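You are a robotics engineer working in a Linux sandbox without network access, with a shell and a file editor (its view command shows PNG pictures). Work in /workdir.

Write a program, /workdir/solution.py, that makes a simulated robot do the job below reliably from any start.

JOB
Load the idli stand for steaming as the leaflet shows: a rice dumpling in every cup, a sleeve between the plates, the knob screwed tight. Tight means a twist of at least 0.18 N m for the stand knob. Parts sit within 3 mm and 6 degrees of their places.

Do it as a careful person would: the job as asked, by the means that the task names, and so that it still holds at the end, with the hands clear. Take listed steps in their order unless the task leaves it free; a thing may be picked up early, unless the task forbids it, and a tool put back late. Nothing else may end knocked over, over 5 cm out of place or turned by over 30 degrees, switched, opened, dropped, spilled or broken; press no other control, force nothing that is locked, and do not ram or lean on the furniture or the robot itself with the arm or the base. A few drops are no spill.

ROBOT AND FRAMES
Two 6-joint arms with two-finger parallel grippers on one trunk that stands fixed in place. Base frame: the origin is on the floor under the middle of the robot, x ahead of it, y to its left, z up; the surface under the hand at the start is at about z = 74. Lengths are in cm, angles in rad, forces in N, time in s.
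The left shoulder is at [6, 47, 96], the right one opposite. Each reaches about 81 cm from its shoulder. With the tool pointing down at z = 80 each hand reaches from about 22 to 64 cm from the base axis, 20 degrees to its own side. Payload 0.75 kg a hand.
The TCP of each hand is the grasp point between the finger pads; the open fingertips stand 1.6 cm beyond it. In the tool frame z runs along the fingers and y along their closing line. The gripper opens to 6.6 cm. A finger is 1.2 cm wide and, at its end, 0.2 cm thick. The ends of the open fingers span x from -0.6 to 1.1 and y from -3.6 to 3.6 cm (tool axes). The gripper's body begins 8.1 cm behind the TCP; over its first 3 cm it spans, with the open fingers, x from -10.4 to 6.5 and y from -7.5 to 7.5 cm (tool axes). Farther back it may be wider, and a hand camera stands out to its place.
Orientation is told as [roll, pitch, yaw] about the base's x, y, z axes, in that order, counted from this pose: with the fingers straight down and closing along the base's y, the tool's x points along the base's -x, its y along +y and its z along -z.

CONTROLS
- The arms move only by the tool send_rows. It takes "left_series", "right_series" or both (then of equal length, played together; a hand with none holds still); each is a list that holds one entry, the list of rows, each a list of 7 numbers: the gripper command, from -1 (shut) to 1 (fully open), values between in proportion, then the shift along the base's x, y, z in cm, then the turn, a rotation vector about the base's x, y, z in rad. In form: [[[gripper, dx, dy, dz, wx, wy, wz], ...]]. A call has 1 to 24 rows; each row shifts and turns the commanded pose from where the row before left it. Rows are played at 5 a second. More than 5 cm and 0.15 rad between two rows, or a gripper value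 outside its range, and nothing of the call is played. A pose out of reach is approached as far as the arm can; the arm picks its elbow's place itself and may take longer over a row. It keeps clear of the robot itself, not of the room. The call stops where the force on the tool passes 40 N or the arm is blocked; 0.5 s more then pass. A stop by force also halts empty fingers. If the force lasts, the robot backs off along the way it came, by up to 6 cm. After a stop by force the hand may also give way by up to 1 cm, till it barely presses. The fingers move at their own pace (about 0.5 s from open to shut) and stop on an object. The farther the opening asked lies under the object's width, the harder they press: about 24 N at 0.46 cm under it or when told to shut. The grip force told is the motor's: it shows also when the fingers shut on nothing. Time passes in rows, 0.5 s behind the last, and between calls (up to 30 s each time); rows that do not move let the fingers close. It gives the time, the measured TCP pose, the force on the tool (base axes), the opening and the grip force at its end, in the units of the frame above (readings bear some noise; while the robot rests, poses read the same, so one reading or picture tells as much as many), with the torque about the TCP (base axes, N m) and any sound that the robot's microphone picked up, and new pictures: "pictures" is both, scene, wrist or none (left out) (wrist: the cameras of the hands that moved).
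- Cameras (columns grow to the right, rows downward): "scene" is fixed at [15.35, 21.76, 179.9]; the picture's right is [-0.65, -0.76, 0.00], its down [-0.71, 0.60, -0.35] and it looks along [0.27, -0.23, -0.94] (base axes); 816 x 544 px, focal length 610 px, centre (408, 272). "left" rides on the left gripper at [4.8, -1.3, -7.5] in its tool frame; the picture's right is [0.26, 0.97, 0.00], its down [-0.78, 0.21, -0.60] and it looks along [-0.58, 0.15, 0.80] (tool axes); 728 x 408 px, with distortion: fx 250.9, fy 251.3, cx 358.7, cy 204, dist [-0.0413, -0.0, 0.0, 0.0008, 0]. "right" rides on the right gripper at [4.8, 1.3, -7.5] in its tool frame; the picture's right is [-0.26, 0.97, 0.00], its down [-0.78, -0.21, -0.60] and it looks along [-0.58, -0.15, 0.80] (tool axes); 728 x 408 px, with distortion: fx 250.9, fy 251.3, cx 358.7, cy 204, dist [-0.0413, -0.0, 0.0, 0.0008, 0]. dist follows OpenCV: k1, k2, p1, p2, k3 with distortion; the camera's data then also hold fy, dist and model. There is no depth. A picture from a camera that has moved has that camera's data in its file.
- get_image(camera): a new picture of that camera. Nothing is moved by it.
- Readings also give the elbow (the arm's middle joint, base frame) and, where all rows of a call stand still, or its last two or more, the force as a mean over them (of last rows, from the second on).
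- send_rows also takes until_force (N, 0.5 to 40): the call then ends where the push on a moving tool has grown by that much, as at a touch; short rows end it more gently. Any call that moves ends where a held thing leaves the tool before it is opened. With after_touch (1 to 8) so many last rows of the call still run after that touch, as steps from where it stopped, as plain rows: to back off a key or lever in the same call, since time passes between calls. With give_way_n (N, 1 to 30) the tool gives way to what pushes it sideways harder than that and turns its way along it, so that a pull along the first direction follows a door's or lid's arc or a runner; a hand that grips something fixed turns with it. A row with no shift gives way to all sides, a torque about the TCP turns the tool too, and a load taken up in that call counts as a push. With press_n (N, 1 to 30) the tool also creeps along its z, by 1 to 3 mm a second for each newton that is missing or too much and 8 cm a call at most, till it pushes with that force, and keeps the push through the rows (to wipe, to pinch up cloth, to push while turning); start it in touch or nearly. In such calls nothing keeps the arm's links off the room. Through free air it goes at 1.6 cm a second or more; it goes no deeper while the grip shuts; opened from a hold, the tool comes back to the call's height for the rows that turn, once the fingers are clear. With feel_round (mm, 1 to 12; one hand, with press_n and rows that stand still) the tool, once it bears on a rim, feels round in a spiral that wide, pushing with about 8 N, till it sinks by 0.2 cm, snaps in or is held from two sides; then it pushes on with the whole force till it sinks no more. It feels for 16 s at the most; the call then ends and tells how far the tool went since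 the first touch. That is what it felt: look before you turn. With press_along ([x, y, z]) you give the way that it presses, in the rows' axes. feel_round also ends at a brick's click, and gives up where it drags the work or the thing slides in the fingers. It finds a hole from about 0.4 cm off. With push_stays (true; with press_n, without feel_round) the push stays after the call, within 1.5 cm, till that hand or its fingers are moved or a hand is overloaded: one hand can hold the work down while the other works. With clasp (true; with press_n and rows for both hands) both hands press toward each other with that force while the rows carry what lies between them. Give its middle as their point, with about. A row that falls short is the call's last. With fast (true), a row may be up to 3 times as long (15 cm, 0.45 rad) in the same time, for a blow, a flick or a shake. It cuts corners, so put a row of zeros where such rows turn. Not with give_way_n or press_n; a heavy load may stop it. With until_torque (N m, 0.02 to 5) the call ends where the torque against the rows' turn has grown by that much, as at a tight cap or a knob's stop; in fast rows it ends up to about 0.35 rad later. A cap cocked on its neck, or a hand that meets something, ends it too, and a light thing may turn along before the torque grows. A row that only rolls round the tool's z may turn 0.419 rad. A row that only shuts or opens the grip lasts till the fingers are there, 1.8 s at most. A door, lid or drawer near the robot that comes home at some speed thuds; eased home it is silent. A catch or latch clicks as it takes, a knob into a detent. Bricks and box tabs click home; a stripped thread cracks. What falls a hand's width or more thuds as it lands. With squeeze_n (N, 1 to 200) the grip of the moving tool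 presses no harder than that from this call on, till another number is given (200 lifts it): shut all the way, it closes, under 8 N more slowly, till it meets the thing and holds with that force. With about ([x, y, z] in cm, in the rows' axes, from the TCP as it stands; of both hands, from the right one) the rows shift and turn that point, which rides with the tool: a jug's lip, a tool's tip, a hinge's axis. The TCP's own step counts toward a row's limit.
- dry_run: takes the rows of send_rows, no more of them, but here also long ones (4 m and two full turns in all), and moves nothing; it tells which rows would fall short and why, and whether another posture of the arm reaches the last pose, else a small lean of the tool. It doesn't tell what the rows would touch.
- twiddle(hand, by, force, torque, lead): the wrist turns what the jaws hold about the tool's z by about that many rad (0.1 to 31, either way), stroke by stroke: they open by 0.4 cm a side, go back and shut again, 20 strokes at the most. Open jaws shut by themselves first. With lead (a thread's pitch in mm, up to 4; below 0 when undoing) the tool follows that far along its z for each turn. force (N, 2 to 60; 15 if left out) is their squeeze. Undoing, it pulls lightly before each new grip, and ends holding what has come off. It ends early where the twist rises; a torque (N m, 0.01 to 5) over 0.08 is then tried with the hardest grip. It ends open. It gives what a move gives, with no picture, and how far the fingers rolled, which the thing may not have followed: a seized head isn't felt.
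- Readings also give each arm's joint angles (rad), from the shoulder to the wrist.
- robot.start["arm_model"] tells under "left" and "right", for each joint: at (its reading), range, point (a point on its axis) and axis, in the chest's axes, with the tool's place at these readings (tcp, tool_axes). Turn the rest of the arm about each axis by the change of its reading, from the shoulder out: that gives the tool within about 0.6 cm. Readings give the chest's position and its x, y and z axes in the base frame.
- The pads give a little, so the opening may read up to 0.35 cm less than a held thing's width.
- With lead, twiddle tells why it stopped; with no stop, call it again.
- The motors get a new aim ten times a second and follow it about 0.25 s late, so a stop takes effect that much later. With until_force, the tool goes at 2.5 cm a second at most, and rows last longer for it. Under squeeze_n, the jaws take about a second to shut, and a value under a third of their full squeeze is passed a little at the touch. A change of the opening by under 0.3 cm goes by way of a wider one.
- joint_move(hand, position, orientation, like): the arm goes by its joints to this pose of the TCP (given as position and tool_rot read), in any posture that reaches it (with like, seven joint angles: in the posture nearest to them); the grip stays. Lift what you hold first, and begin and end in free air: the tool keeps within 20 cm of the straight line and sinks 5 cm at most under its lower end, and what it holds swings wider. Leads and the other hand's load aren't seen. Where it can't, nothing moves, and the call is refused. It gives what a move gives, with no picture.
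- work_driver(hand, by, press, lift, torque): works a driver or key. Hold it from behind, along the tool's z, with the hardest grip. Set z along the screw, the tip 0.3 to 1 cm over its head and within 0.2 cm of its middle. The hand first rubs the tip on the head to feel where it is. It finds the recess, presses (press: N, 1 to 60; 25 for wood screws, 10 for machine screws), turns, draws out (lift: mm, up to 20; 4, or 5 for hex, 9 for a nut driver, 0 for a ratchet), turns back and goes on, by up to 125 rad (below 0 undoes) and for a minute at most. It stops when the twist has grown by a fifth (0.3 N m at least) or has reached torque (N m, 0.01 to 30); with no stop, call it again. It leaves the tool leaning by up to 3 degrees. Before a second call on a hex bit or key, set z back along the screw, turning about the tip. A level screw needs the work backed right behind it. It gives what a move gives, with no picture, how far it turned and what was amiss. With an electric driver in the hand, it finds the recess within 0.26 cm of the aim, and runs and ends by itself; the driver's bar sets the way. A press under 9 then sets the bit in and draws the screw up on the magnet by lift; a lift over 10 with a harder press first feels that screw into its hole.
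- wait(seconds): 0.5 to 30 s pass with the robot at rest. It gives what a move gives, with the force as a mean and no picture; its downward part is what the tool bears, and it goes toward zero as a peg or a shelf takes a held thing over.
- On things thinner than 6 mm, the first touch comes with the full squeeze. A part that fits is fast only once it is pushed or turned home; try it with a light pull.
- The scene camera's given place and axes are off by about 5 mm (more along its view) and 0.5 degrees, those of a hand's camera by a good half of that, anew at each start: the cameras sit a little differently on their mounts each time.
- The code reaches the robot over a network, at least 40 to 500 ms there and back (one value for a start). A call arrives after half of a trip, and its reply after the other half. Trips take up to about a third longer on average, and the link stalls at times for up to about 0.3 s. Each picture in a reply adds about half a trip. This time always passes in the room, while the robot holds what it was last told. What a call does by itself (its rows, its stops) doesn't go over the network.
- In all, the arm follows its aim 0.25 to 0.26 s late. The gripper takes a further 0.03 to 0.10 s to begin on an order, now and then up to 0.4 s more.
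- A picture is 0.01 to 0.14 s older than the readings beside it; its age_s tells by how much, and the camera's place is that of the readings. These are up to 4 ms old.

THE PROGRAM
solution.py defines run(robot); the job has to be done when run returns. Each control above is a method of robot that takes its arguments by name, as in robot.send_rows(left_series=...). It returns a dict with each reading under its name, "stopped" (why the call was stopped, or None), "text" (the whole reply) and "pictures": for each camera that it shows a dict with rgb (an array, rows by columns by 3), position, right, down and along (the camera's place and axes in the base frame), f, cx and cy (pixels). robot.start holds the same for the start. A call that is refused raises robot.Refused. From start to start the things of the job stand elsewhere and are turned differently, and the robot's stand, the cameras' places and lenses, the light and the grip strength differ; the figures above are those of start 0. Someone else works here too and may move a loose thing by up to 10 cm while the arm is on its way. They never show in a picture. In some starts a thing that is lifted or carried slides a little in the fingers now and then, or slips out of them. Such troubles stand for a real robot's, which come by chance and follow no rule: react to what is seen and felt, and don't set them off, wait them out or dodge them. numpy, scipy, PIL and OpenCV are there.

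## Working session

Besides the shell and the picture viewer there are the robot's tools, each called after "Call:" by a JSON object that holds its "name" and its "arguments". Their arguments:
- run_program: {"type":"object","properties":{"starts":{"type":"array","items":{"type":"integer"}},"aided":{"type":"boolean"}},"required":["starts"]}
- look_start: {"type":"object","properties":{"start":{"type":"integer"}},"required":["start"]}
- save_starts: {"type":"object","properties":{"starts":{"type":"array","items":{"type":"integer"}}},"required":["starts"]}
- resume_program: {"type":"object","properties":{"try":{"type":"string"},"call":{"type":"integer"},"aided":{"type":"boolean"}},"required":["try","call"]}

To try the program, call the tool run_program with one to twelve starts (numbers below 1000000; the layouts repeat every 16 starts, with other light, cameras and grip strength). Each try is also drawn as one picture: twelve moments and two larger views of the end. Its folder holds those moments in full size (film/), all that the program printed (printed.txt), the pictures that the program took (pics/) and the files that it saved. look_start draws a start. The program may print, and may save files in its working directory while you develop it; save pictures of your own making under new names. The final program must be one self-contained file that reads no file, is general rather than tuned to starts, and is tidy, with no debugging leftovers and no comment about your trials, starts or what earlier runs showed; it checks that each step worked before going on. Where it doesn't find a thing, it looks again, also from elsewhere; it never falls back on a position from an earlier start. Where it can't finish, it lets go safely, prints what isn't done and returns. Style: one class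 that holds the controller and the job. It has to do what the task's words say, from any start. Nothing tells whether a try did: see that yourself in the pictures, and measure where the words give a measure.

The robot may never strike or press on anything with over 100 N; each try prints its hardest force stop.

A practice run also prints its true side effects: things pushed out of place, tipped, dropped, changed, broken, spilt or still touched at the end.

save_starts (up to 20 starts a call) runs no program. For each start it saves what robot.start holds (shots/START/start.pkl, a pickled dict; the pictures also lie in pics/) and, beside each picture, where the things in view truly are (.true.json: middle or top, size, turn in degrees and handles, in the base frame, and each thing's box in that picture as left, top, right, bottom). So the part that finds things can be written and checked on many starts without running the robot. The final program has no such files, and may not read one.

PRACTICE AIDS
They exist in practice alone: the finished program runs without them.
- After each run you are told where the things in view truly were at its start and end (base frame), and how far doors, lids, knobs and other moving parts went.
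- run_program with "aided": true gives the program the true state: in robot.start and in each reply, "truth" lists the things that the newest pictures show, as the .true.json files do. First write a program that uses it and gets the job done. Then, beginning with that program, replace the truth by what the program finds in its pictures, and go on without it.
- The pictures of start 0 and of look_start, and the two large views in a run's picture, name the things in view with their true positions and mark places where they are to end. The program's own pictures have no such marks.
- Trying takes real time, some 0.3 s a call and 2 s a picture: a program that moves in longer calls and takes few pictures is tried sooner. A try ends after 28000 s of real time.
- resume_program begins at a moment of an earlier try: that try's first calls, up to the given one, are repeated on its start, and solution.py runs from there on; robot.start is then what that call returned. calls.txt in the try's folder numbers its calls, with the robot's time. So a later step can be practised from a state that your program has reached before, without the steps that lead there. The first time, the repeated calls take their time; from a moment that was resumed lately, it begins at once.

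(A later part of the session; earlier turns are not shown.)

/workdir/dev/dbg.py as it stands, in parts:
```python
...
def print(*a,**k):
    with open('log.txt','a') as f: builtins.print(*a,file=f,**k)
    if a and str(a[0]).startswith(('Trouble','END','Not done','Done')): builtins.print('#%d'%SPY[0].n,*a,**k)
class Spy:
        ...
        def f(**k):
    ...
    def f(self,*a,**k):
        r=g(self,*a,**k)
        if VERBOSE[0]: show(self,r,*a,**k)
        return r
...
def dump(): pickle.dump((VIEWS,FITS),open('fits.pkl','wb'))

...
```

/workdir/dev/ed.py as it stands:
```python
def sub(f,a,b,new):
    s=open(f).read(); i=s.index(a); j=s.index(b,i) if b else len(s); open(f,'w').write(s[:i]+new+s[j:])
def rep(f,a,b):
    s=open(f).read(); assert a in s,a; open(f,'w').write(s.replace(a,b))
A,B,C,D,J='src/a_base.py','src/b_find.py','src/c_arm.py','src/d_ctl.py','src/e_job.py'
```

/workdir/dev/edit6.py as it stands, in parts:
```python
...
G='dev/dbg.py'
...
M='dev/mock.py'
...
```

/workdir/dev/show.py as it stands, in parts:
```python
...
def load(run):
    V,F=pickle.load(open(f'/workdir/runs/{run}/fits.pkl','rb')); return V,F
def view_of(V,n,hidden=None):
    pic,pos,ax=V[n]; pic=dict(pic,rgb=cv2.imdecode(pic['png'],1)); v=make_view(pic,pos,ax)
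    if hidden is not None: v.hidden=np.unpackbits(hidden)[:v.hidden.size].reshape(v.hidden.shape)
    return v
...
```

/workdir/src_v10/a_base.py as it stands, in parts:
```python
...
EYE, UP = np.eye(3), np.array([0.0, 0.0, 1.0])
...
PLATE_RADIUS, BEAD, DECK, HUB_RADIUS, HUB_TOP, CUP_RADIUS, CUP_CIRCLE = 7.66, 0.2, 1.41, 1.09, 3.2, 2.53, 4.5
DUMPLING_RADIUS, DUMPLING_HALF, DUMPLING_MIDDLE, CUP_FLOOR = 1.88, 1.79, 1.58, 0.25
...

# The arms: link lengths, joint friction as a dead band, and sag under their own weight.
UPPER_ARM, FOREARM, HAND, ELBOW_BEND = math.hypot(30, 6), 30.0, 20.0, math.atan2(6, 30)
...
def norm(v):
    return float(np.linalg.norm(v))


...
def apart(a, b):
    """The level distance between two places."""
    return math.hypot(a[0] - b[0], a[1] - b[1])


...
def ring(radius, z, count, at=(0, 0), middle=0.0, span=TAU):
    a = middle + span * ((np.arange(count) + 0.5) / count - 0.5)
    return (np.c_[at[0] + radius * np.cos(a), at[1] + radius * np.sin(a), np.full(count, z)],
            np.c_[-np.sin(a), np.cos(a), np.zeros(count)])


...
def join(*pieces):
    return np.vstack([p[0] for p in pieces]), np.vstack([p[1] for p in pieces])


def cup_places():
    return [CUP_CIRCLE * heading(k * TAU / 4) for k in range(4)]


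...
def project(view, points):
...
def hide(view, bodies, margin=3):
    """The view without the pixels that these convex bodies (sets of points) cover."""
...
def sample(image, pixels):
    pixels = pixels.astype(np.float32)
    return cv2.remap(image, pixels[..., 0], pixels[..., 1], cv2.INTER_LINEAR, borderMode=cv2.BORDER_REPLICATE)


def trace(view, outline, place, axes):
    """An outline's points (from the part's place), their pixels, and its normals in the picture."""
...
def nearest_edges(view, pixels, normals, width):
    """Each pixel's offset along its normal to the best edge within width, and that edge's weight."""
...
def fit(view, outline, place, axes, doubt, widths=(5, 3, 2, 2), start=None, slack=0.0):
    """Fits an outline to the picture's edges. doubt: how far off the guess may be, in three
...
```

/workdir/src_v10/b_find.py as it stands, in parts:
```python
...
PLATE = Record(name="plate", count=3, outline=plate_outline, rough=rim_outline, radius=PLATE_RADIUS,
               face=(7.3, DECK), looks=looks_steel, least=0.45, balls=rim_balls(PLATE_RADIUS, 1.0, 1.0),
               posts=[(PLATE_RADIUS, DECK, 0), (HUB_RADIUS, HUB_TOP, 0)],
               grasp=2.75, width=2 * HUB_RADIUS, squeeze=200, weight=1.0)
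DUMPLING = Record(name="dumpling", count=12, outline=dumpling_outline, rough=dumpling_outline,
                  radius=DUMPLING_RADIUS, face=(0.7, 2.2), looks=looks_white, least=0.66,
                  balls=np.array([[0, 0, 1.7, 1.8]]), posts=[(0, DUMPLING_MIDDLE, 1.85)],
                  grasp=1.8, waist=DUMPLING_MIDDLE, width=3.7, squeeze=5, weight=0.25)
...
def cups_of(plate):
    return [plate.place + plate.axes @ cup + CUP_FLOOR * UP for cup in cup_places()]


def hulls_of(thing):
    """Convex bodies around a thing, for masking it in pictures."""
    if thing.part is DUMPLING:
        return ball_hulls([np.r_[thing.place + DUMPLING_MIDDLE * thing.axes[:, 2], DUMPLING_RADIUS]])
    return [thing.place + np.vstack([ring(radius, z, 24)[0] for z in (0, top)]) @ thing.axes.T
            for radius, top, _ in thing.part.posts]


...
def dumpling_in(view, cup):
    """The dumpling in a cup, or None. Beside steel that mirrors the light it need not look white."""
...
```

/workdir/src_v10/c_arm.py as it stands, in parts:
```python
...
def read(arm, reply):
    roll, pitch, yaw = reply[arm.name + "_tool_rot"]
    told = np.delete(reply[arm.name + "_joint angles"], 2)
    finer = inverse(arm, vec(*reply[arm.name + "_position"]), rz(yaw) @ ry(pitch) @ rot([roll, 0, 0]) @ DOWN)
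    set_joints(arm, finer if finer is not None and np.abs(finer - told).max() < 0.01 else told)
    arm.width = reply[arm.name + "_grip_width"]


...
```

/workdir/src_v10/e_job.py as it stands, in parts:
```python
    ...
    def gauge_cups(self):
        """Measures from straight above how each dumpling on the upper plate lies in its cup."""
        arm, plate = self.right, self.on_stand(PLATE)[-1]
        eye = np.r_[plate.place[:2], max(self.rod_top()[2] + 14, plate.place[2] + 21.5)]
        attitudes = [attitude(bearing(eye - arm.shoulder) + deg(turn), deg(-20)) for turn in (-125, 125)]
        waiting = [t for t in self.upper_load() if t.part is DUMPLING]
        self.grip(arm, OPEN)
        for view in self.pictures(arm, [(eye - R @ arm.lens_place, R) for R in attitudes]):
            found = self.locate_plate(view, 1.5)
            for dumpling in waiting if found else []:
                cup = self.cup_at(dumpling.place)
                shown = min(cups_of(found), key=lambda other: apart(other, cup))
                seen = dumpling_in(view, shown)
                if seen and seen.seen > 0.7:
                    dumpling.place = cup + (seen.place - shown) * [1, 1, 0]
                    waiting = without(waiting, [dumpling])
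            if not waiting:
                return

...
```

```bash
cd /workdir; grep -n "def dumpling_in" -B2 -A22 src/b_find.py; grep -n "def locate(" -A32 src/b_find.py;  grep -n "def refine(" -A32 src/b_find.py; cat dev/show.py; grep -n "gauged" -B12 -A6 dev/e6.py dev/*.py | head -80
```

```text
152-
153-
154:def dumpling_in(view, cup):
155-    """The dumpling in a cup, or None. Beside steel that mirrors the light it need not look white."""
156-    found = locate(view, DUMPLING, cup, 0.6, 0.15, lenient=True)
157-    if found is None or apart(found.place, cup) > 0.9 or abs(found.place[2] - cup[2]) > 0.35:
158-        return None
159-    shade = shades(view, found)
160-    if not (looks_white(shade) or found.quality > 0.64 and shade.light > 55):
161-        return None
162-    return max((fit(view, dumpling_outline, cup, EYE, [0.5, 0.5, 0.02, 0, 0, 0], start=start)
163-                for start in (cup, np.r_[found.place[:2], cup[2]])), key=lambda f: f.quality)
164-
165-
166-def silhouette_misfit(view, middle, tops):
167-    """For each way that a dumpling's top may point, how badly its silhouette matches a picture."""
168-    count, radius, eye = 72, 1.83, view.position - middle
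169-    circle, share = ring(1, 0, count)[0], radius / norm(eye)
170-    frame = rz(bearing(eye)) @ ry(math.acos(eye[2] / norm(eye)))
171-    normals = (math.sqrt(1 - share ** 2) * circle + share * UP) @ frame.T
172-    pixels = project(view, middle + radius * normals)
173-    outward = 100 * (project(view, middle + (radius + 0.01) * normals) - pixels)
174-    scale = np.linalg.norm(outward, axis=1)
175-    offset, weight = nearest_edges(view, pixels, outward / scale[:, None], 4)
176-    cosine = np.clip(tops @ normals.T, -1, 1)
133:def locate(view, part, guess, reach, height=0.15, lean=0.01, axes=None, lenient=False, askew=False):
134-    """The part nearest in looks to what is expected within reach of the guess, or None.
135-    lenient lets fainter edges and any colour pass, askew the outline of a dumpling that may lie tilted."""
136-    places, scores, step = scan(view, part.rough if axes is None else part.outline, guess,
137-                                EYE if axes is None else axes, reach, height)
138-    doubt = [reach, reach, height, lean, lean, 0.1 if part is PLATE else lean]
139-    found = [refine(view, part, guess, start, doubt, axes, askew)
140-             for start in [guess, *peaks(places, scores, 3 * step, 3)]]
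141-    found = [f for f in found if f.sure or lenient and f.quality > 0.8 * part.least and f.shown]
142-    return max(found, key=lambda f: f.quality, default=None)
143-
144-
145-def has_sleeve(view, place):
146-    """Whether the bore that ends the stack at a place is seen a sleeve's height farther up."""
147-    def end(eye):
148-        return join(ring(SLEEVE_RADIUS - 0.03, 0, 30), ring(0.58, 0, 20, middle=bearing(eye), span=3.4))
149-
150-    low, high = (fit(view, end, place + z * UP, EYE, [0.08] * 3 + [0] * 3, (2, 2)).quality for z in (0, SLEEVE_TOP))
151-    return high > low + 0.05
152-
153-
154-def dumpling_in(view, cup):
155-    """The dumpling in a cup, or None. Beside steel that mirrors the light it need not look white."""
156-    found = locate(view, DUMPLING, cup, 0.6, 0.15, lenient=True)
157-    if found is None or apart(found.place, cup) > 0.9 or abs(found.place[2] - cup[2]) > 0.35:
158-        return None
159-    shade = shades(view, found)
160-    if not (looks_white(shade) or found.quality > 0.64 and shade.light > 55):
161-        return None
162-    return max((fit(view, dumpling_outline, cup, EYE, [0.5, 0.5, 0.02, 0, 0, 0], start=start)
163-                for start in (cup, np.r_[found.place[:2], cup[2]])), key=lambda f: f.quality)
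164-
165-
117:def refine(view, part, guess, start, doubt, axes=None, askew=False):
118-    """Fits a part from a rough start. A plate's turn is searched for unless axes are given."""
119-    if part is PLATE and axes is None:
120-        rim = fit(view, rim_outline, guess, EYE, doubt, start=start)
121-        yaws = np.arange(30) * TAU / 120
122-        traces = [trace(view, plate_outline, rim.place, rz(yaw)) for yaw in yaws]
123-        axes = rz(yaws[np.argmax([edge_score(view, t[1][None], t[2], 1.5)[0] for t in traces])])
124-        start = rim.place
125-    slack = 0.04 if askew or part is KNOB else 0.0
126-    found = fit(view, part.outline, guess, EYE if axes is None else axes, doubt, start=start, slack=slack)
127-    found.part = part
128-    found.shown = found.seen > (0.18 if part is PLATE else 0.3)
129-    found.sure = found.quality > part.least and found.shown and part.looks(shades(view, found))
130-    return found
131-
132-
133-def locate(view, part, guess, reach, height=0.15, lean=0.01, axes=None, lenient=False, askew=False):
134-    """The part nearest in looks to what is expected within reach of the guess, or None.
135-    lenient lets fainter edges and any colour pass, askew the outline of a dumpling that may lie tilted."""
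136-    places, scores, step = scan(view, part.rough if axes is None else part.outline, guess,
137-                                EYE if axes is None else axes, reach, height)
138-    doubt = [reach, reach, height, lean, lean, 0.1 if part is PLATE else lean]
139-    found = [refine(view, part, guess, start, doubt, axes, askew)
140-             for start in [guess, *peaks(places, scores, 3 * step, 3)]]
141-    found = [f for f in found if f.sure or lenient and f.quality > 0.8 * part.least and f.shown]
142-    return max(found, key=lambda f: f.quality, default=None)
143-
144-
145-def has_sleeve(view, place):
146-    """Whether the bore that ends the stack at a place is seen a sleeve's height farther up."""
147-    def end(eye):
148-        return join(ring(SLEEVE_RADIUS - 0.03, 0, 30), ring(0.58, 0, 20, middle=bearing(eye), span=3.4))
149-
import sys; sys.path.insert(0,'/workdir/dev')
from u2 import *
import u2
PARTS={p.name:p for p in (STAND,PLATE,DUMPLING,SLEEVE,KNOB)}
def load(run):
    V,F=pickle.load(open(f'/workdir/runs/{run}/fits.pkl','rb')); return V,F
def view_of(V,n,hidden=None):
    pic,pos,ax=V[n]; pic=dict(pic,rgb=cv2.imdecode(pic['png'],1)); v=make_view(pic,pos,ax)
    if hidden is not None: v.hidden=np.unpackbits(hidden)[:v.hidden.size].reshape(v.hidden.shape)
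    return v
def overlay(V,F,n,k=1,r=None):
    fs=[f for f in F if f[0]==n]; v=view_of(V,n); im=cv2.resize(rgb_of(v),None,fx=k,fy=k,interpolation=cv2.INTER_CUBIC); im=(255*(im/255.)**.8).astype(np.uint8); c=None
    for _,name,guess,f,hid,extra in fs:
        v=view_of(V,n,hid)
        ol=(lambda eye:flanks(ROD_RADIUS,extra-ROD_TOP+.3,-.1,40,eye)) if name=='rod' else PARTS[name].outline
        if f: draw(v,ol,f[0],f[1],im,k=k)
        else: draw(v,ol,guess,EYE,im,col=(0,255,0),k=k)
        c=(f[0] if f else guess)+(0 if name=='rod' else 1)*UP
    if r and c is not None: im=crop(im,v,c,r,k).copy()
    cv2.putText(im,str(n),(4,18),0,.6,(0,255,255),2); return im
if __name__=='__main__':
    V,F=load(sys.argv[1]); ns=[int(a) for a in sys.argv[2].split(',')]; k=float(sys.argv[3]) if len(sys.argv)>3 else 1; r=int(sys.argv[4]) if len(sys.argv)>4 else None
    ims=[overlay(V,F,n,k,r) for n in ns]; h=max(i.shape[0] for i in ims); w=max(i.shape[1] for i in ims)
    ims=[cv2.copyMakeBorder(i,0,h-i.shape[0],0,w-i.shape[1],0) for i in ims]
    cv2.imwrite('/workdir/dev/a.png',grid(ims,max(1,min(len(ims),1650//w))))
dev/cen4.py-1-import sys,glob,re,numpy as np
dev/cen4.py-2-E=[]
dev/cen4.py-3-for run in sorted(glob.glob('runs/%s_*'%sys.argv[1])):
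dev/cen4.py-4-    for l in open(run+'/log.txt'):
dev/cen4.py:5:        if l.startswith('   gauged'):
dev/cen4.py-6-            for o in eval(l[l.index('['):].replace('np.True_','True').replace('np.False_','False')):
dev/cen4.py-7-                if o[1] is not None: E.append((*o[0],*o[1]))
dev/cen4.py-8-E=np.array(E); d=E[:,:2]-E[:,2:]; print(len(E),d.mean(0),d.std(0),np.percentile(np.linalg.norm(d,axis=1),[50,90,99,100]))
dev/cen4.py-9-for run in sorted(glob.glob('runs/%s_*'%sys.argv[1])):
dev/cen4.py-10-    for l in open(run+'/log.txt'):
dev/cen4.py:11:        if l.startswith('   gauged'):
dev/cen4.py-12-            for o in eval(l[l.index('['):].replace('np.True_','True').replace('np.False_','False')):
dev/cen4.py-13-                if o[1] is not None and np.linalg.norm(np.subtract(o[0],o[1]))>.18: print(run,l.split()[1],o)
--
dev/cen5.py-1-import glob,re,numpy as np
dev/cen5.py-2-G=[];C=[]
dev/cen5.py-3-for run in sorted(glob.glob('runs/%s_*'%__import__('sys').argv[1])):
dev/cen5.py-4-    prev=None; step=None
dev/cen5.py-5-    for l in open(run+'/log.txt'):
dev/cen5.py-6-        if l.startswith('=='): step=l.split()[-1]
dev/cen5.py:7:        if l.startswith('   gauged'):
dev/cen5.py-8-            d=eval(l[l.index('['):])
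dev/cen5.py-9-            for g in d:
dev/cen5.py-10-                if g[1] is not None: G.append((*g[0],*g[1],step=='centre_dumpling'))
dev/cen5.py-11-            if step=='centre_dumpling' and prev:
dev/cen5.py-12-                k=[i for i,g in enumerate(prev) if np.hypot(*g[0])>.195]
dev/cen5.py-13-                m=[g[0] for g in d if all(np.hypot(*np.subtract(g[0],p[0]))>.06 for p in prev)]
--
dev/dbg.py-77-_wrap('take',lambda s,r,arm,t,R:print('   took t=%.1f'%s.robot.t,t.part.name,t.place,'yaw %.0f tilt %.0f'%(np.degrees(bearing(R[:,2])),np.degrees(math.acos(-R[2,2]))),'w',arm.width,tr(s,t.part.name,t.place)))
dev/dbg.py-78-_wrap('search',lambda s,r,spot,fallen=0:print('   searched #%d t=%.0f'%(s.robot.n,s.robot.t),spot,fallen,[(t.part.name,t.place,t.axes[:,2]) for t in s.loose if t.part in (SLEEVE,KNOB) or s.on_plate(t)],'missing',[s.missing(p) for p in PARTS.values()]))
dev/dbg.py-79-_wrap('set_aside',lambda s,r,arm:print('   set aside #%d'%s.robot.n,s.loose[-1].part.name,s.loose[-1].place,tr(s,s.loose[-1].part.name,s.loose[-1].place)))
dev/dbg.py-80-def _toff(s):
dev/dbg.py-81-    P=[t for t in tr(s,'idli plate',SITE) if abs(t[2]-1.6-s.on_stand(PLATE)[-1].place[2])<1]; out=[]
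dev/dbg.py-82-    for t in s.upper_load():
dev/dbg.py-83-        if t.part is not DUMPLING: continue
dev/dbg.py-84-        e=(t.place-s.cup_at(t.place))[:2].round(2).tolist(); T=[d for d in tr(s,'dumpl',t.place) if apart(d,t.place)<2 and P and abs(d[2]-P[0][2]-.3)<.7]
dev/dbg.py-85-        if T:
dev/dbg.py-86-            cs=[vec(*P[0][:3])+4.5*heading(deg(P[0][3]-45+90*k)) for k in range(4)]; c=min(cs,key=lambda c:apart(c,T[0])); out.append((e,(T[0][:2]-c[:2]).round(2).tolist(),T[0][4],t.sound))
dev/dbg.py-87-        else: out.append((e,None))
dev/dbg.py-88-    return out
dev/dbg.py:89:_wrap('gauge_cups',lambda s,r:print('   gauged #%d'%s.robot.n,_toff(s)))
dev/dbg.py-90-_dp=dumpling_pose
dev/dbg.py-91-def dumpling_pose(views,middle):
dev/dbg.py-92-    r=_dp(views,middle); print('   pose #%d'%SPY[0].n,len(views),middle,r and (r.place,r.axes[:,2],r.sound),tr(Record(robot=SPY[0]),'dumpl',None) and [t for t in tr(Record(robot=SPY[0]),'dumpl') if apart(t,middle)<2]); return r
dev/dbg.py-93-_wrap('grip_knob',lambda s,r,arm:print('   gripknob #%d'%s.robot.n,arm.p,s.stand.place,tr(s,'knob'),tr(s,'idli stand')))
dev/dbg.py-94-PARTS={p.name:p for p in (STAND,PLATE,DUMPLING,SLEEVE,KNOB)}
dev/dbg.py-95-def _enc(t): return t and dict(vars(t),part=t.part.name)
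--
dev/edit8.py-14-rep(G,"touch_ups=x.touch_ups,","touch_ups=x.touch_ups,turnings=x.turnings,")
dev/edit8.py-15-rep(G,"x.touch_ups=d.get('touch_ups',0);","x.touch_ups=d.get('touch_ups',0); x.turnings=d.get('turnings',0);")
dev/edit8.py-16-rep(G,"Record(**dict(t,part=PARTS[t['part']]))","Record(**{'sound':True,**t,'part':PARTS[t['part']]})")
dev/edit8.py-17-rep(G,"PARTS={p.name","""def _toff(s):
dev/edit8.py-18-    P=[t for t in tr(s,'idli plate',SITE) if abs(t[2]-1.6-s.on_stand(PLATE)[-1].place[2])<1]; out=[]
dev/edit8.py-19-    for t in s.upper_load():
dev/edit8.py-20-        if t.part is not DUMPLING: continue
dev/edit8.py-21-        e=(t.place-s.cup_at(t.place))[:2].round(2).tolist(); T=[d for d in tr(s,'dumpl',t.place) if apart(d,t.place)<2 and P and abs(d[2]-P[0][2]-.3)<.7]
dev/edit8.py-22-        if T:
dev/edit8.py-23-            cs=[vec(*P[0][:3])+4.5*heading(deg(P[0][3]-45+90*k)) for k in range(4)]; c=min(cs,key=lambda c:apart(c,T[0])); out.append((e,(T[0][:2]-c[:2]).round(2).tolist(),T[0][4],t.sound))
dev/edit8.py-24-        else: out.append((e,None))
dev/edit8.py-25-    return out
dev/edit8.py:26:_wrap('gauge_cups',lambda s,r:print('   gauged #%d'%s.robot.n,_toff(s)))
dev/edit8.py-27-_dp=dumpling_pose
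dev/edit8.py-28-def dumpling_pose(views,middle):
dev/edit8.py-29-    r=_dp(views,middle); print('   pose #%d'%SPY[0].n,len(views),middle,r and (r.place,r.axes[:,2],r.sound),tr(Record(robot=SPY[0]),'dumpl',None) and [t for t in tr(Record(robot=SPY[0]),'dumpl') if apart(t,middle)<2]); return r
dev/edit8.py-30-_wrap('grip_knob',lambda s,r,arm:print('   gripknob #%d'%s.robot.n,arm.p,s.stand.place,tr(s,'knob'),tr(s,'idli stand')))
dev/edit8.py-31-PARTS={p.name""")
dev/edit8.py-32-rep('dev/r1.py',"dec=lambda t:t and Record(**dict(t,part=PARTS[t['part']]))","dec=lambda t:t and Record(**{'sound':True,**t,'part':PARTS[t['part']]}); x.turnings=0")
--
dev/g1.py-1-from show import *
dev/g1.py-2-import re
dev/g1.py-3-Q=[]
dev/g1.py-4-for run in sorted(glob.glob('/workdir/runs/029_*')):
dev/g1.py:5:    L=open(run+'/log.txt').read().split('\n'); ns=[int(l.split()[1][1:]) for l in L if l.startswith('   gauged')]
dev/g1.py-6-    V,F=load(run.split('/')[-1])
dev/g1.py-7-    for n in ns:
dev/g1.py-8-        fs=[f for f in F if f[0]==n and f[1]=='dumpling']
dev/g1.py-9-        for f in fs: Q.append((f[3][2] if f[3] else 0,f[3][3] if f[3] else 0,run[-2:],n,len(fs)))
dev/g1.py-10-Q.sort(); print(len(Q)); print([(round(float(q[0]),2),round(float(q[1]),2),*q[2:]) for q in Q[:25]])
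--
dev/g15.py-1-from show import *
```

```bash
cd /workdir/dev; cat > g16.py <<'EOF'
from show import *
from multiprocessing import Pool
def one(run):
    L=open('/workdir/runs/'+run+'/log.txt').read().split('\n'); V,F=load(run); out=[]
    for l in L:
        if not l.startswith('   gauged'): continue
        n=int(l.split()[1][1:]); d=[g for g in eval(l[l.index('['):].replace('np.True_','True').replace('np.False_','False')) if g[1] is not None]
        P=[f for f in F if f[0]==n and f[1]=='plate' and f[3]]
        if len(d)<2 or not P: continue
        p=max(P,key=lambda f:f[3][2]); v=view_of(V,n,p[4]); place,axes=p[3][:2]
        plate=Record(place=place,axes=axes,part=PLATE)
        D=[]
        for cup in cups_of(plate):
            s=dumpling_in(v,cup)
            if not s or s.seen<=.7: continue
            m=(s.place-cup)[:2]; g=min(d,key=lambda g:norm(m-g[0]))
            if norm(m-g[0])<.012 and sum(norm(m-h[0])<.012 for h in d)==1: D.append((cup,s.place,np.array(g[1])))
        out.append(dict(run=run,n=n,pic=V[n],hid=p[4],place=place,axes=axes,D=D))
    return out
if __name__=='__main__':
    runs=[r.split('/')[-2] for r in sorted(glob.glob('/workdir/runs/03[017]*/fits.pkl'))]
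    with Pool(2) as P: R=sum(P.map(one,runs),[])
    print(len(R),sum(len(r['D']) for r in R)); pickle.dump(R,open('gauge.pkl','wb'))
EOF
time python3 g16.py; cat u2.py | head -40; grep -n "def cups_of" -A6 ../src/*.py; grep -n "def locate_plate" -A16 ../src/e_job.py
```

```text
240 0
import sys,os,pickle,json,time,glob
sys.path.insert(0,'/workdir/dev')
exec(compile(''.join(open(_f).read() for _f in sorted(glob.glob('/workdir/src/[a-y]_*.py'))),'src','exec'))
from plot import panel,grid
np.set_printoptions(precision=2,suppress=True,linewidth=200)
def rgb_of(view): return (cv2.cvtColor(view.lab/np.float32([1,1.6,1.6]),cv2.COLOR_Lab2BGR)*255).clip(0,255).astype(np.uint8)
def draw(view,outline,c,A,im=None,col=(0,0,255),k=1):
    if im is None: im=cv2.resize(rgb_of(view),None,fx=k,fy=k,interpolation=cv2.INTER_CUBIC)
    px=trace(view,outline,np.array(c,float),A)[1]; ok=visible(view,px)
    for u,o in zip(px,ok):
        if np.abs(u).max()<2000: cv2.circle(im,tuple(int(round(v)) for v in (u+.5)*k-.5),1 if k>1 else 0,col if o else (255,128,0),-1)
    return im
def crop(im,view,c,r,k=1):
    u=((project(view,np.array(c,float))+.5)*k).astype(int); r=int(r*k)
    return cv2.copyMakeBorder(im,2000,2000,2000,2000,0)[2000+u[1]-r:2000+u[1]+r,2000+u[0]-r:2000+u[0]+r]
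../src/b_find.py:90:def cups_of(plate):
../src/b_find.py-91-    return [plate.place + plate.axes @ cup + CUP_FLOOR * UP for cup in cup_places()]
../src/b_find.py-92-
../src/b_find.py-93-
../src/b_find.py-94-def hulls_of(thing):
../src/b_find.py-95-    """Convex bodies around a thing, for masking it in pictures."""
../src/b_find.py-96-    if thing.part is DUMPLING:
329:    def locate_plate(self, view, reach):
330-        """The upper plate as a picture shows it, or None."""
331-        plate = self.on_stand(PLATE)[-1]
332-        hands = [in_hand(arm) for arm in self.arms if arm.held]
333-        view = hide(view, [hull for t in self.upper_load() + hands for hull in hulls_of(t)])
334-        tries = (locate(view, PLATE, plate.place, reach, 0.5, 0.01, axes) for axes in (plate.axes, None))
335-        return max((f for f in tries if f and abs(f.place[2] - plate.place[2]) < 1),
336-                   key=lambda f: f.quality, default=None)
337-
338-    def find_stand(self, view):
339-        """Notes the stand's place from a picture of its upper plate; gives how much too high things show."""
340-        found = self.locate_plate(view, 1.2)
341-        if found is None:
342-            raise RuntimeError("the stand is not where it was")
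343-        self.update_stand(found)
344-        return found.place[2] - self.on_stand(PLATE)[-1].place[2]
345-
real	0m13.595s
user	0m22.606s
sys	0m1.226s
```

```bash
cd /workdir/dev; python3 - <<'EOF'
s=open('g16.py').read()
s=s.replace("        D=[]\n","        D=[]; DF=[f for f in F if f[0]==n and f[1]=='dumpling']\n        if not DF: continue\n        v=view_of(V,n,DF[0][4])\n").replace("hid=p[4],","hid=p[4],hid2=DF[0][4],")
open('g16.py','w').write(s)
EOF
time python3 g16.py
```

```text
240 680
real	0m15.019s
user	0m26.294s
sys	0m0.815s
```

```bash
cd /workdir/dev; cat > g17.py <<'EOF'
from show import *
from multiprocessing import Pool
R=pickle.load(open('gauge.pkl','rb'))
def one(r):
    V={0:r['pic']}; v=view_of(V,0,r['hid2']); vp=view_of(V,0,r['hid']); out=[]
    def cups(eye): return join(*[ring(CUP_RADIUS,DECK,40,c) for c in cup_places()])
    c=u2.fit(vp,cups,r['place'],r['axes'],[.5,.5,.3,.005,.005,.05],(3,2,2))
    C=cups_of(c)
    for cup,s,t in r['D']:
        row={'cur':(s-cup)[:2]}
        cc=min(C,key=lambda o:apart(o,cup))
        s2=u2.fit(v,dumpling_outline,np.r_[s[:2],cc[2]],EYE,[.5,.5,.02,0,0,0],(2,2))
        row['cups']=(s2.place-cc)[:2]
        own=u2.fit(vp,lambda eye:ring(CUP_RADIUS,DECK-CUP_FLOOR,60),cc,EYE,[.1,.1,.01,0,0,0],(2,2))
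        row['own']=(s2.place-own.place)[:2]
        s3=u2.fit(v,dumpling_outline,np.r_[s[:2],cc[2]],EYE,[.5,.5,.5,0,0,0],(2,2))
        # radial profile about the true middle
        tp=cc+np.r_[t,0]
        pts,px,nr=trace(v,dumpling_outline,tp,EYE); nr=nr*np.sign(((px-px.mean(0))*nr).sum(1))[:,None]
        off,w=nearest_edges(v,px,nr,3); sc=v.focal[0]/norm(tp+1.6*UP-v.position)
        Lin=sample(v.lab,(px-3*nr)[None])[0,:,0]; Lout=sample(v.lab,(px+2.5*nr)[None])[0,:,0]
        out.append(dict(run=r['run'],n=r['n'],z=cup[2],t=t,row=row,off=off/sc,w=w,Lin=Lin,Lout=Lout,ang=np.arctan2(pts[:,1],pts[:,0]),sc=sc,eye=v.position-cup,rad=cup-r['place']))
    return out
if __name__=='__main__':
    with Pool(2) as P: O=sum(P.map(one,R),[])
    pickle.dump(O,open('gauge2.pkl','wb'))
    for z in (76,81,86):
        S=[o for o in O if abs(o['z']-z)<2]
        for k in S[0]['row']:
            E=np.array([o['t']-o['row'][k] for o in S]); print(z,len(S),k,E.mean(0).round(3).tolist(),np.sqrt((E**2).mean(0)).round(3).tolist(),np.percentile(np.linalg.norm(E,axis=1),[90,99]), 'scale %.1f'%np.mean([o['sc'] for o in S]))
    off=np.concatenate([o['off'] for o in O]); Lin=np.concatenate([o['Lin'] for o in O]); Lo=np.concatenate([o['Lout'] for o in O]); w=np.concatenate([o['w'] for o in O])
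    for a in range(-40,70,10):
        s=(Lin-Lo>=a)&(Lin-Lo<a+10)&(w>.3); print('contrast',a,s.sum(),'off %.3f sd %.3f'%(np.median(off[s]),off[s].std()))
    for a in range(20,100,10):
        s=(Lin>=a)&(Lin<a+10)&(w>.3); print('Lin',a,s.sum(),'off %.3f sd %.3f'%(np.median(off[s]),off[s].std()))
EOF
time python3 g17.py
```

```text
76 205 cur [-0.041, 0.066] [0.07, 0.094] [0.17 0.25] scale 9.2
76 205 cups [-0.026, 0.038] [0.058, 0.071] [0.14 0.21] scale 9.2
76 205 own [-0.022, 0.028] [0.053, 0.061] [0.12 0.18] scale 9.2
81 207 cur [-0.002, 0.028] [0.053, 0.059] [0.12 0.16] scale 11.2
81 207 cups [-0.002, 0.025] [0.053, 0.058] [0.12 0.16] scale 11.2
81 207 own [0.0, 0.024] [0.051, 0.057] [0.11 0.16] scale 11.2
86 268 cur [0.005, 0.015] [0.047, 0.056] [0.11 0.15] scale 12.3
86 268 cups [0.003, 0.016] [0.048, 0.056] [0.11 0.14] scale 12.3
86 268 own [0.002, 0.014] [0.047, 0.054] [0.11 0.14] scale 12.3
contrast -40 0 off nan sd nan
contrast -30 0 off nan sd nan
contrast -20 0 off nan sd nan
contrast -10 50 off 0.123 sd 0.133
contrast 0 953 off -0.052 sd 0.109
contrast 10 2480 off -0.044 sd 0.086
contrast 20 3922 off -0.015 sd 0.082
contrast 30 4444 off -0.000 sd 0.072
contrast 40 5357 off 0.020 sd 0.060
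contrast 50 5538 off 0.029 sd 0.054
contrast 60 2240 off 0.046 sd 0.054
Lin 20 143 off -0.015 sd 0.094
Lin 30 1089 off -0.044 sd 0.086
Lin 40 2471 off -0.027 sd 0.087
Lin 50 3328 off -0.017 sd 0.085
Lin 60 3424 off -0.011 sd 0.077
Lin 70 3373 off 0.001 sd 0.060
Lin 80 3939 off 0.015 sd 0.053
Lin 90 7892 off 0.046 sd 0.056
numpy/_core/fromnumeric.py:3860: RuntimeWarning: Mean of empty slice.
  return _methods._mean(a, axis=axis, dtype=dtype,
numpy/_core/_methods.py:144: RuntimeWarning: invalid value encountered in scalar divide
  ret = ret.dtype.type(ret / rcount)
numpy/_core/_methods.py:222: RuntimeWarning: Degrees of freedom <= 0 for slice
  ret = _var(a, axis=axis, dtype=dtype, out=out, ddof=ddof,
numpy/_core/_methods.py:180: RuntimeWarning: invalid value encountered in divide
  arrmean = um.true_divide(arrmean, div, out=arrmean,
numpy/_core/_methods.py:214: RuntimeWarning: invalid value encountered in scalar divide
  ret = ret.dtype.type(ret / rcount)

real	0m5.266s
user	0m9.724s
sys	0m0.245s
```

```bash
cd /workdir/dev; cat > g18.py <<'EOF'
from show import *
from multiprocessing import Pool
R=pickle.load(open('gauge.pkl','rb'))
def cup_outline(eye): return ring(CUP_RADIUS,DECK-CUP_FLOOR,60)
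def one(r):
    V={0:r['pic']}; v=view_of(V,0,r['hid2']); vp=view_of(V,0,r['hid']); out=[]
    for cup,s,t in r['D']:
        row={'cur':(s-cup)[:2]}; q={}
        for name,view,doubt,wd in (('own',vp,.1,(2,2)),('own3',vp,.1,(3,2,2)),('own.2',vp,.2,(2,2)),('ownv',v,.1,(2,2))):
            own=u2.fit(view,cup_outline,cup,EYE,[doubt,doubt,0,0,0,0],wd); row[name]=(s-own.place)[:2]; q[name]=own.quality
        hv=hide(v,hulls_of(Record(part=DUMPLING,place=s,axes=EYE)),1)
        own=u2.fit(hv,cup_outline,cup,EYE,[.1,.1,0,0,0,0],(2,2)); row['ownh']=(s-own.place)[:2]
        # brightness-corrected
        pts,px,nr=trace(v,dumpling_outline,s,EYE); nr=nr*np.sign(((px-px.mean(0))*nr).sum(1))[:,None]
        Lin=sample(v.lab,(px-3*nr)[None])[0,:,0]; u=pts[:,:2]/np.linalg.norm(pts[:,:2],axis=1,keepdims=True)
        g=2*(u*(Lin-Lin.mean())[:,None]).mean(0)
        out.append(dict(run=r['run'],n=r['n'],z=cup[2],t=t,row=row,g=g,q=q,eye=(v.position-cup),rad=(cup-r['place'])[:2]/4.5))
    return out
if __name__=='__main__':
    with Pool(2) as P: O=sum(P.map(one,R),[])
    for z in (76,81,86):
        S=[o for o in O if abs(o['z']-z)<2]
        for k in S[0]['row']:
            E=np.array([o['t']-o['row'][k] for o in S]); print(z,len(S),k,E.mean(0).round(3).tolist(),np.sqrt((E**2).mean(0)).round(3).tolist(),np.percentile(np.linalg.norm(E,axis=1),[90,99,100]))
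    for k in ('own','ownv','ownh'):
        E=np.array([o['t']-o['row'][k] for o in O]); G=np.array([o['g'] for o in O]); M=np.array([o['row'][k] for o in O]); RA=np.array([o['rad'] for o in O])
        X=np.c_[G.ravel(),M.ravel(),RA.ravel()]; c=np.linalg.lstsq(X,E.ravel(),rcond=None)[0]; D=(E.ravel()-X@c).reshape(-1,2)
        print(k,c.round(5).tolist(),'g',G.mean(0),G.std(0),'res',D.mean(0).round(3).tolist(),np.sqrt((D**2).mean(0)).round(3).tolist(),np.percentile(np.linalg.norm(D,axis=1),[90,99,100]))
    print(np.percentile([o['q']['own'] for o in O],[0,1,10,50]))
    for o in sorted(O,key=lambda o:-norm(o['t']-o['row']['own']))[:12]: print(o['run'],o['n'],round(o['z']),o['t'],o['row']['own'],o['row']['cur'],o['g'],'%.2f'%o['q']['own'])
EOF
time python3 g18.py; grep -n "def off_centre" -A12 ../src/e_job.py; grep -n "def centre_dumpling" -A40 ../src/e_job.py
```

```text
76 205 cur [-0.041, 0.066] [0.07, 0.094] [0.17 0.25 0.28]
76 205 own [-0.024, 0.032] [0.055, 0.065] [0.12 0.18 0.19]
76 205 own3 [-0.024, 0.032] [0.054, 0.065] [0.12 0.18 0.19]
76 205 own.2 [-0.023, 0.031] [0.054, 0.063] [0.12 0.18 0.18]
76 205 ownv [-0.025, 0.032] [0.056, 0.065] [0.12 0.19 0.22]
76 205 ownh [-0.025, 0.032] [0.056, 0.065] [0.12 0.19 0.22]
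81 207 cur [-0.002, 0.028] [0.053, 0.059] [0.12 0.16 0.17]
81 207 own [0.0, 0.024] [0.051, 0.057] [0.11 0.16 0.17]
81 207 own3 [0.0, 0.024] [0.051, 0.057] [0.11 0.16 0.17]
81 207 own.2 [0.0, 0.024] [0.051, 0.057] [0.11 0.16 0.17]
81 207 ownv [0.0, 0.024] [0.051, 0.057] [0.11 0.16 0.17]
81 207 ownh [0.0, 0.024] [0.051, 0.057] [0.11 0.16 0.17]
86 268 cur [0.005, 0.015] [0.047, 0.056] [0.11 0.15 0.15]
86 268 own [0.002, 0.014] [0.046, 0.053] [0.11 0.14 0.16]
86 268 own3 [0.002, 0.014] [0.046, 0.053] [0.11 0.14 0.16]
86 268 own.2 [0.002, 0.014] [0.047, 0.053] [0.11 0.14 0.16]
86 268 ownv [0.002, 0.014] [0.046, 0.053] [0.11 0.14 0.16]
86 268 ownh [0.002, 0.014] [0.046, 0.053] [0.11 0.14 0.16]
own [-0.00125, 0.0022, -0.01594] g [  6.43 -16.47] [ 7.41 11.29] res [0.003, 0.002] [0.046, 0.05] [0.1  0.14 0.16]
ownv [-0.00125, 0.00025, -0.01608] g [  6.43 -16.47] [ 7.41 11.29] res [0.002, 0.002] [0.046, 0.05] [0.1  0.14 0.18]
ownh [-0.00125, -0.00029, -0.0161] g [  6.43 -16.47] [ 7.41 11.29] res [0.002, 0.002] [0.046, 0.05] [0.1  0.14 0.18]
[0.44 0.51 0.66 0.96]
037_start1052 197 76 [-0.06  0.15] [ 0.03 -0.02] [ 0.09 -0.08] [ 12.06 -25.2 ] 0.99
037_start1052 180 76 [-0.06  0.15] [ 0.03 -0.02] [ 0.09 -0.07] [ 10.71 -24.88] 0.99
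031_start85 237 76 [-0.27  0.05] [-0.12 -0.05] [-0.1  -0.09] [ 13.   -25.96] 0.99
037_start1052 162 76 [-0.04  0.13] [ 0.06 -0.02] [ 0.1  -0.08] [ 11.95 -25.68] 0.99
030_start71 169 76 [-0.07  0.24] [-0.01  0.07] [-0.01  0.04] [  8.66 -22.13] 0.97
037_start1023 340 81 [0.16 0.28] [0.1  0.12] [0.13 0.13] [ 16.45 -23.15] 0.98
030_start71 315 81 [0.04 0.22] [-0.08  0.11] [-0.08  0.1 ] [ -9.27 -15.25] 0.69
031_start89 180 76 [-0.03  0.06] [ 0.09 -0.06] [ 0.12 -0.07] [  9.64 -13.68] 0.99
037_start1085 314 81 [0.03 0.01] [-0.02 -0.14] [-0.02 -0.14] [ 11.03 -25.36] 0.99
037_start1031 644 86 [0.08 0.21] [0.05 0.05] [0.05 0.06] [ -8.19 -24.64] 0.57
030_start71 335 81 [0.04 0.22] [-0.08  0.11] [-0.07  0.1 ] [ -8.42 -14.24] 0.69
031_start89 162 76 [-0.03  0.06] [ 0.09 -0.04] [ 0.13 -0.05] [  9.49 -14.5 ] 0.99
302:    def off_centre(self):
303-        """The dumplings on the upper plate that lie too far from the middles of their cups."""
304-        limit = 0.18 if self.touch_ups < 10 and not self.on_stand(KNOB) else 0.26 if self.touch_ups < 16 else 1.0
305-        return [t for t in self.upper_load() if t.part is DUMPLING and apart(t.place, self.cup_at(t.place)) > limit]
306-
307-    def wanted_yaw(self, below):
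308-        """The turn of a plate: the lowest has no cup behind the rod for the right hand, the others are staggered."""
309-        if not below:
310-            return bearing(self.stand.place - self.right.shoulder) + TAU / 8
311-        yaws = [bearing(t.axes[:, 0]) + (len(below) - k) * TAU / 8 for k, t in enumerate(below)]
312-        return yaws[0] + np.mean([wrap(yaw - yaws[0], TAU / 4) for yaw in yaws])
313-
314-    def stagger_error(self):
585:    def centre_dumpling(self):
586-        """Slides a dumpling that lies off the middle of its cup to the middle."""
587-        arm, dumpling = self.right, self.off_centre()[0]
588-        shift = self.cup_at(dumpling.place) - dumpling.place
589-        self.touch_ups += 1
590-        found, R = self.grip_in_cup(dumpling)
591-        across = (found.place - arm.p) @ arm.R[:, 1] * arm.R[:, 1]
592-        self.move(arm, arm.p + across + shift + 0.1 * UP, R, speed=2.0, within=0.07, relax=True)
593-        self.release(arm, 0.9)
594-        self.review()
595-
596-    def lift_out(self):
597-        """Takes out a dumpling that fell into a cup, as the cup hides how it lies."""
598-        arm, dumpling = self.right, self.unsound(self.upper_load())[0]
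599-        self.turnings += 1
600-        found, R = self.grip_in_cup(dumpling)
601-        self.unstack([dumpling])
602-        hold(arm, found)
603-        self.carry(arm, found.place + 3 * UP, R, speed=4.0)
604-        self.set_aside(arm)
605-
606-    def turn_plate(self):
607-        """Turns the upper plate on the rod by its hub till it sits staggered."""
608-        arm, plate, error = self.right, self.on_stand(PLATE)[-1], self.stagger_error()
609-        self.touch_ups += 1
610-        own = bearing(plate.place - arm.shoulder)
611-        R = attitude(own + wrap(bearing(plate.axes[:, 0]) + TAU / 16 - own, TAU / 8), 0)
612-        self.grip(arm, PLATE.width + 1.2)
613-        self.travel(arm, grasp_point(plate, R) + HOVER * UP, R)
614-        self.close_on(arm, plate, R, higher=self.find_stand(self.look(arm)))
615-        self.move(arm, arm.p, rz(-error) @ arm.R, learn=False, relax=True)
616-        self.release(arm, 1.2)
617-        self.review()
618-
619-    def add_sleeve(self):
620-        arm, self.settled = self.right, len(self.on_stand(PLATE))
621-        R = self.fetch(SLEEVE, (42, 45, 48, 51, 54))
622-        R = attitude(bearing(self.stand.place - arm.shoulder) + deg(28), math.acos(-R[2, 2]))
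623-        self.slide_on(arm, R, self.aim_sleeve)
624-        self.review(make_thing(SLEEVE, self.seat()))
625-
real	0m5.296s
user	0m9.936s
sys	0m0.219s
```

```bash
cd /workdir; python3 - <<'EOF'
import sys; sys.path.insert(0,'dev')
from ed import *
rep(B,'''def silhouette_misfit(view, middle, tops):''','''def offset_in_cup(view, cup):
    """How far a dumpling, seen from above, lies from the middle of its cup; None where that does not show."""
    found = dumpling_in(view, cup)
    if found is None or found.seen <= 0.7:
        return None
    rim = fit(view, lambda eye: ring(CUP_RADIUS, DECK - CUP_FLOOR, 60), cup, EYE, [0.2, 0.2, 0, 0, 0, 0], (2, 2))
    border = ring(DUMPLING_RADIUS - 0.3, DUMPLING_MIDDLE, 40)[0]
    light = sample(view.lab, project(view, found.place + border)[None])[0, :, 0]
    toward_light = GLOW * (light - light.mean()) @ border / len(border)
    return (found.place - toward_light - rim.place) * [1, 1, 0]


def silhouette_misfit(view, middle, tops):''')
rep(A,'''# The arms: link lengths,''','''# A dumpling's lit side looks wider than its shaded one, by this share for each step of lightness.
GLOW = 0.0016

# The arms: link lengths,''')
rep(J,'''                shown = min(cups_of(found), key=lambda other: apart(other, cup))
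                seen = dumpling_in(view, shown)
                if seen and seen.seen > 0.7:
                    dumpling.place = cup + (seen.place - shown) * [1, 1, 0]
''','''                offset = offset_in_cup(view, min(cups_of(found), key=lambda other: apart(other, cup)))
                if offset is not None:
                    dumpling.place = cup + offset
''')
EOF
cd dev; cat > g19.py <<'EOF'
from show import *
from multiprocessing import Pool
R=pickle.load(open('gauge.pkl','rb'))
def one(r):
    V={0:r['pic']}; v=view_of(V,0,r['hid2']); out=[]
    for cup,s,t in r['D']:
        row={}
        for g in (0,.001,.0016,.0022):
            u2.GLOW=g; row[g]=u2.offset_in_cup(v,cup)[:2]
        out.append(dict(run=r['run'],n=r['n'],z=cup[2],t=t,row=row))
    return out
if __name__=='__main__':
    with Pool(2) as P: O=sum(P.map(one,R),[])
    for z in (76,81,86):
        S=[o for o in O if abs(o['z']-z)<2]
        for k in S[0]['row']:
            E=np.array([o['t']-o['row'][k] for o in S]); print(z,len(S),k,E.mean(0).round(3).tolist(),np.sqrt((E**2).mean(0)).round(3).tolist(),np.percentile(np.linalg.norm(E,axis=1),[90,99,100]))
EOF
time python3 g19.py
```

```text
76 205 0 [-0.024, 0.03] [0.055, 0.063] [0.12 0.18 0.21]
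76 205 0.001 [-0.017, 0.017] [0.052, 0.056] [0.11 0.16 0.19]
76 205 0.0016 [-0.012, 0.009] [0.051, 0.053] [0.11 0.15 0.18]
76 205 0.0022 [-0.007, 0.002] [0.05, 0.052] [0.11 0.15 0.17]
81 207 0 [0.0, 0.024] [0.051, 0.057] [0.11 0.16 0.17]
81 207 0.001 [0.004, 0.01] [0.049, 0.051] [0.1  0.15 0.16]
81 207 0.0016 [0.007, 0.001] [0.048, 0.049] [0.1  0.14 0.15]
81 207 0.0022 [0.009, -0.007] [0.047, 0.049] [0.1  0.14 0.15]
86 268 0 [0.002, 0.014] [0.046, 0.053] [0.11 0.14 0.16]
86 268 0.001 [0.005, 0.005] [0.045, 0.049] [0.1  0.13 0.14]
86 268 0.0016 [0.007, -0.001] [0.044, 0.049] [0.1  0.13 0.14]
86 268 0.0022 [0.009, -0.007] [0.044, 0.051] [0.1  0.14 0.16]
real	0m28.632s
user	0m55.945s
sys	0m0.178s
```

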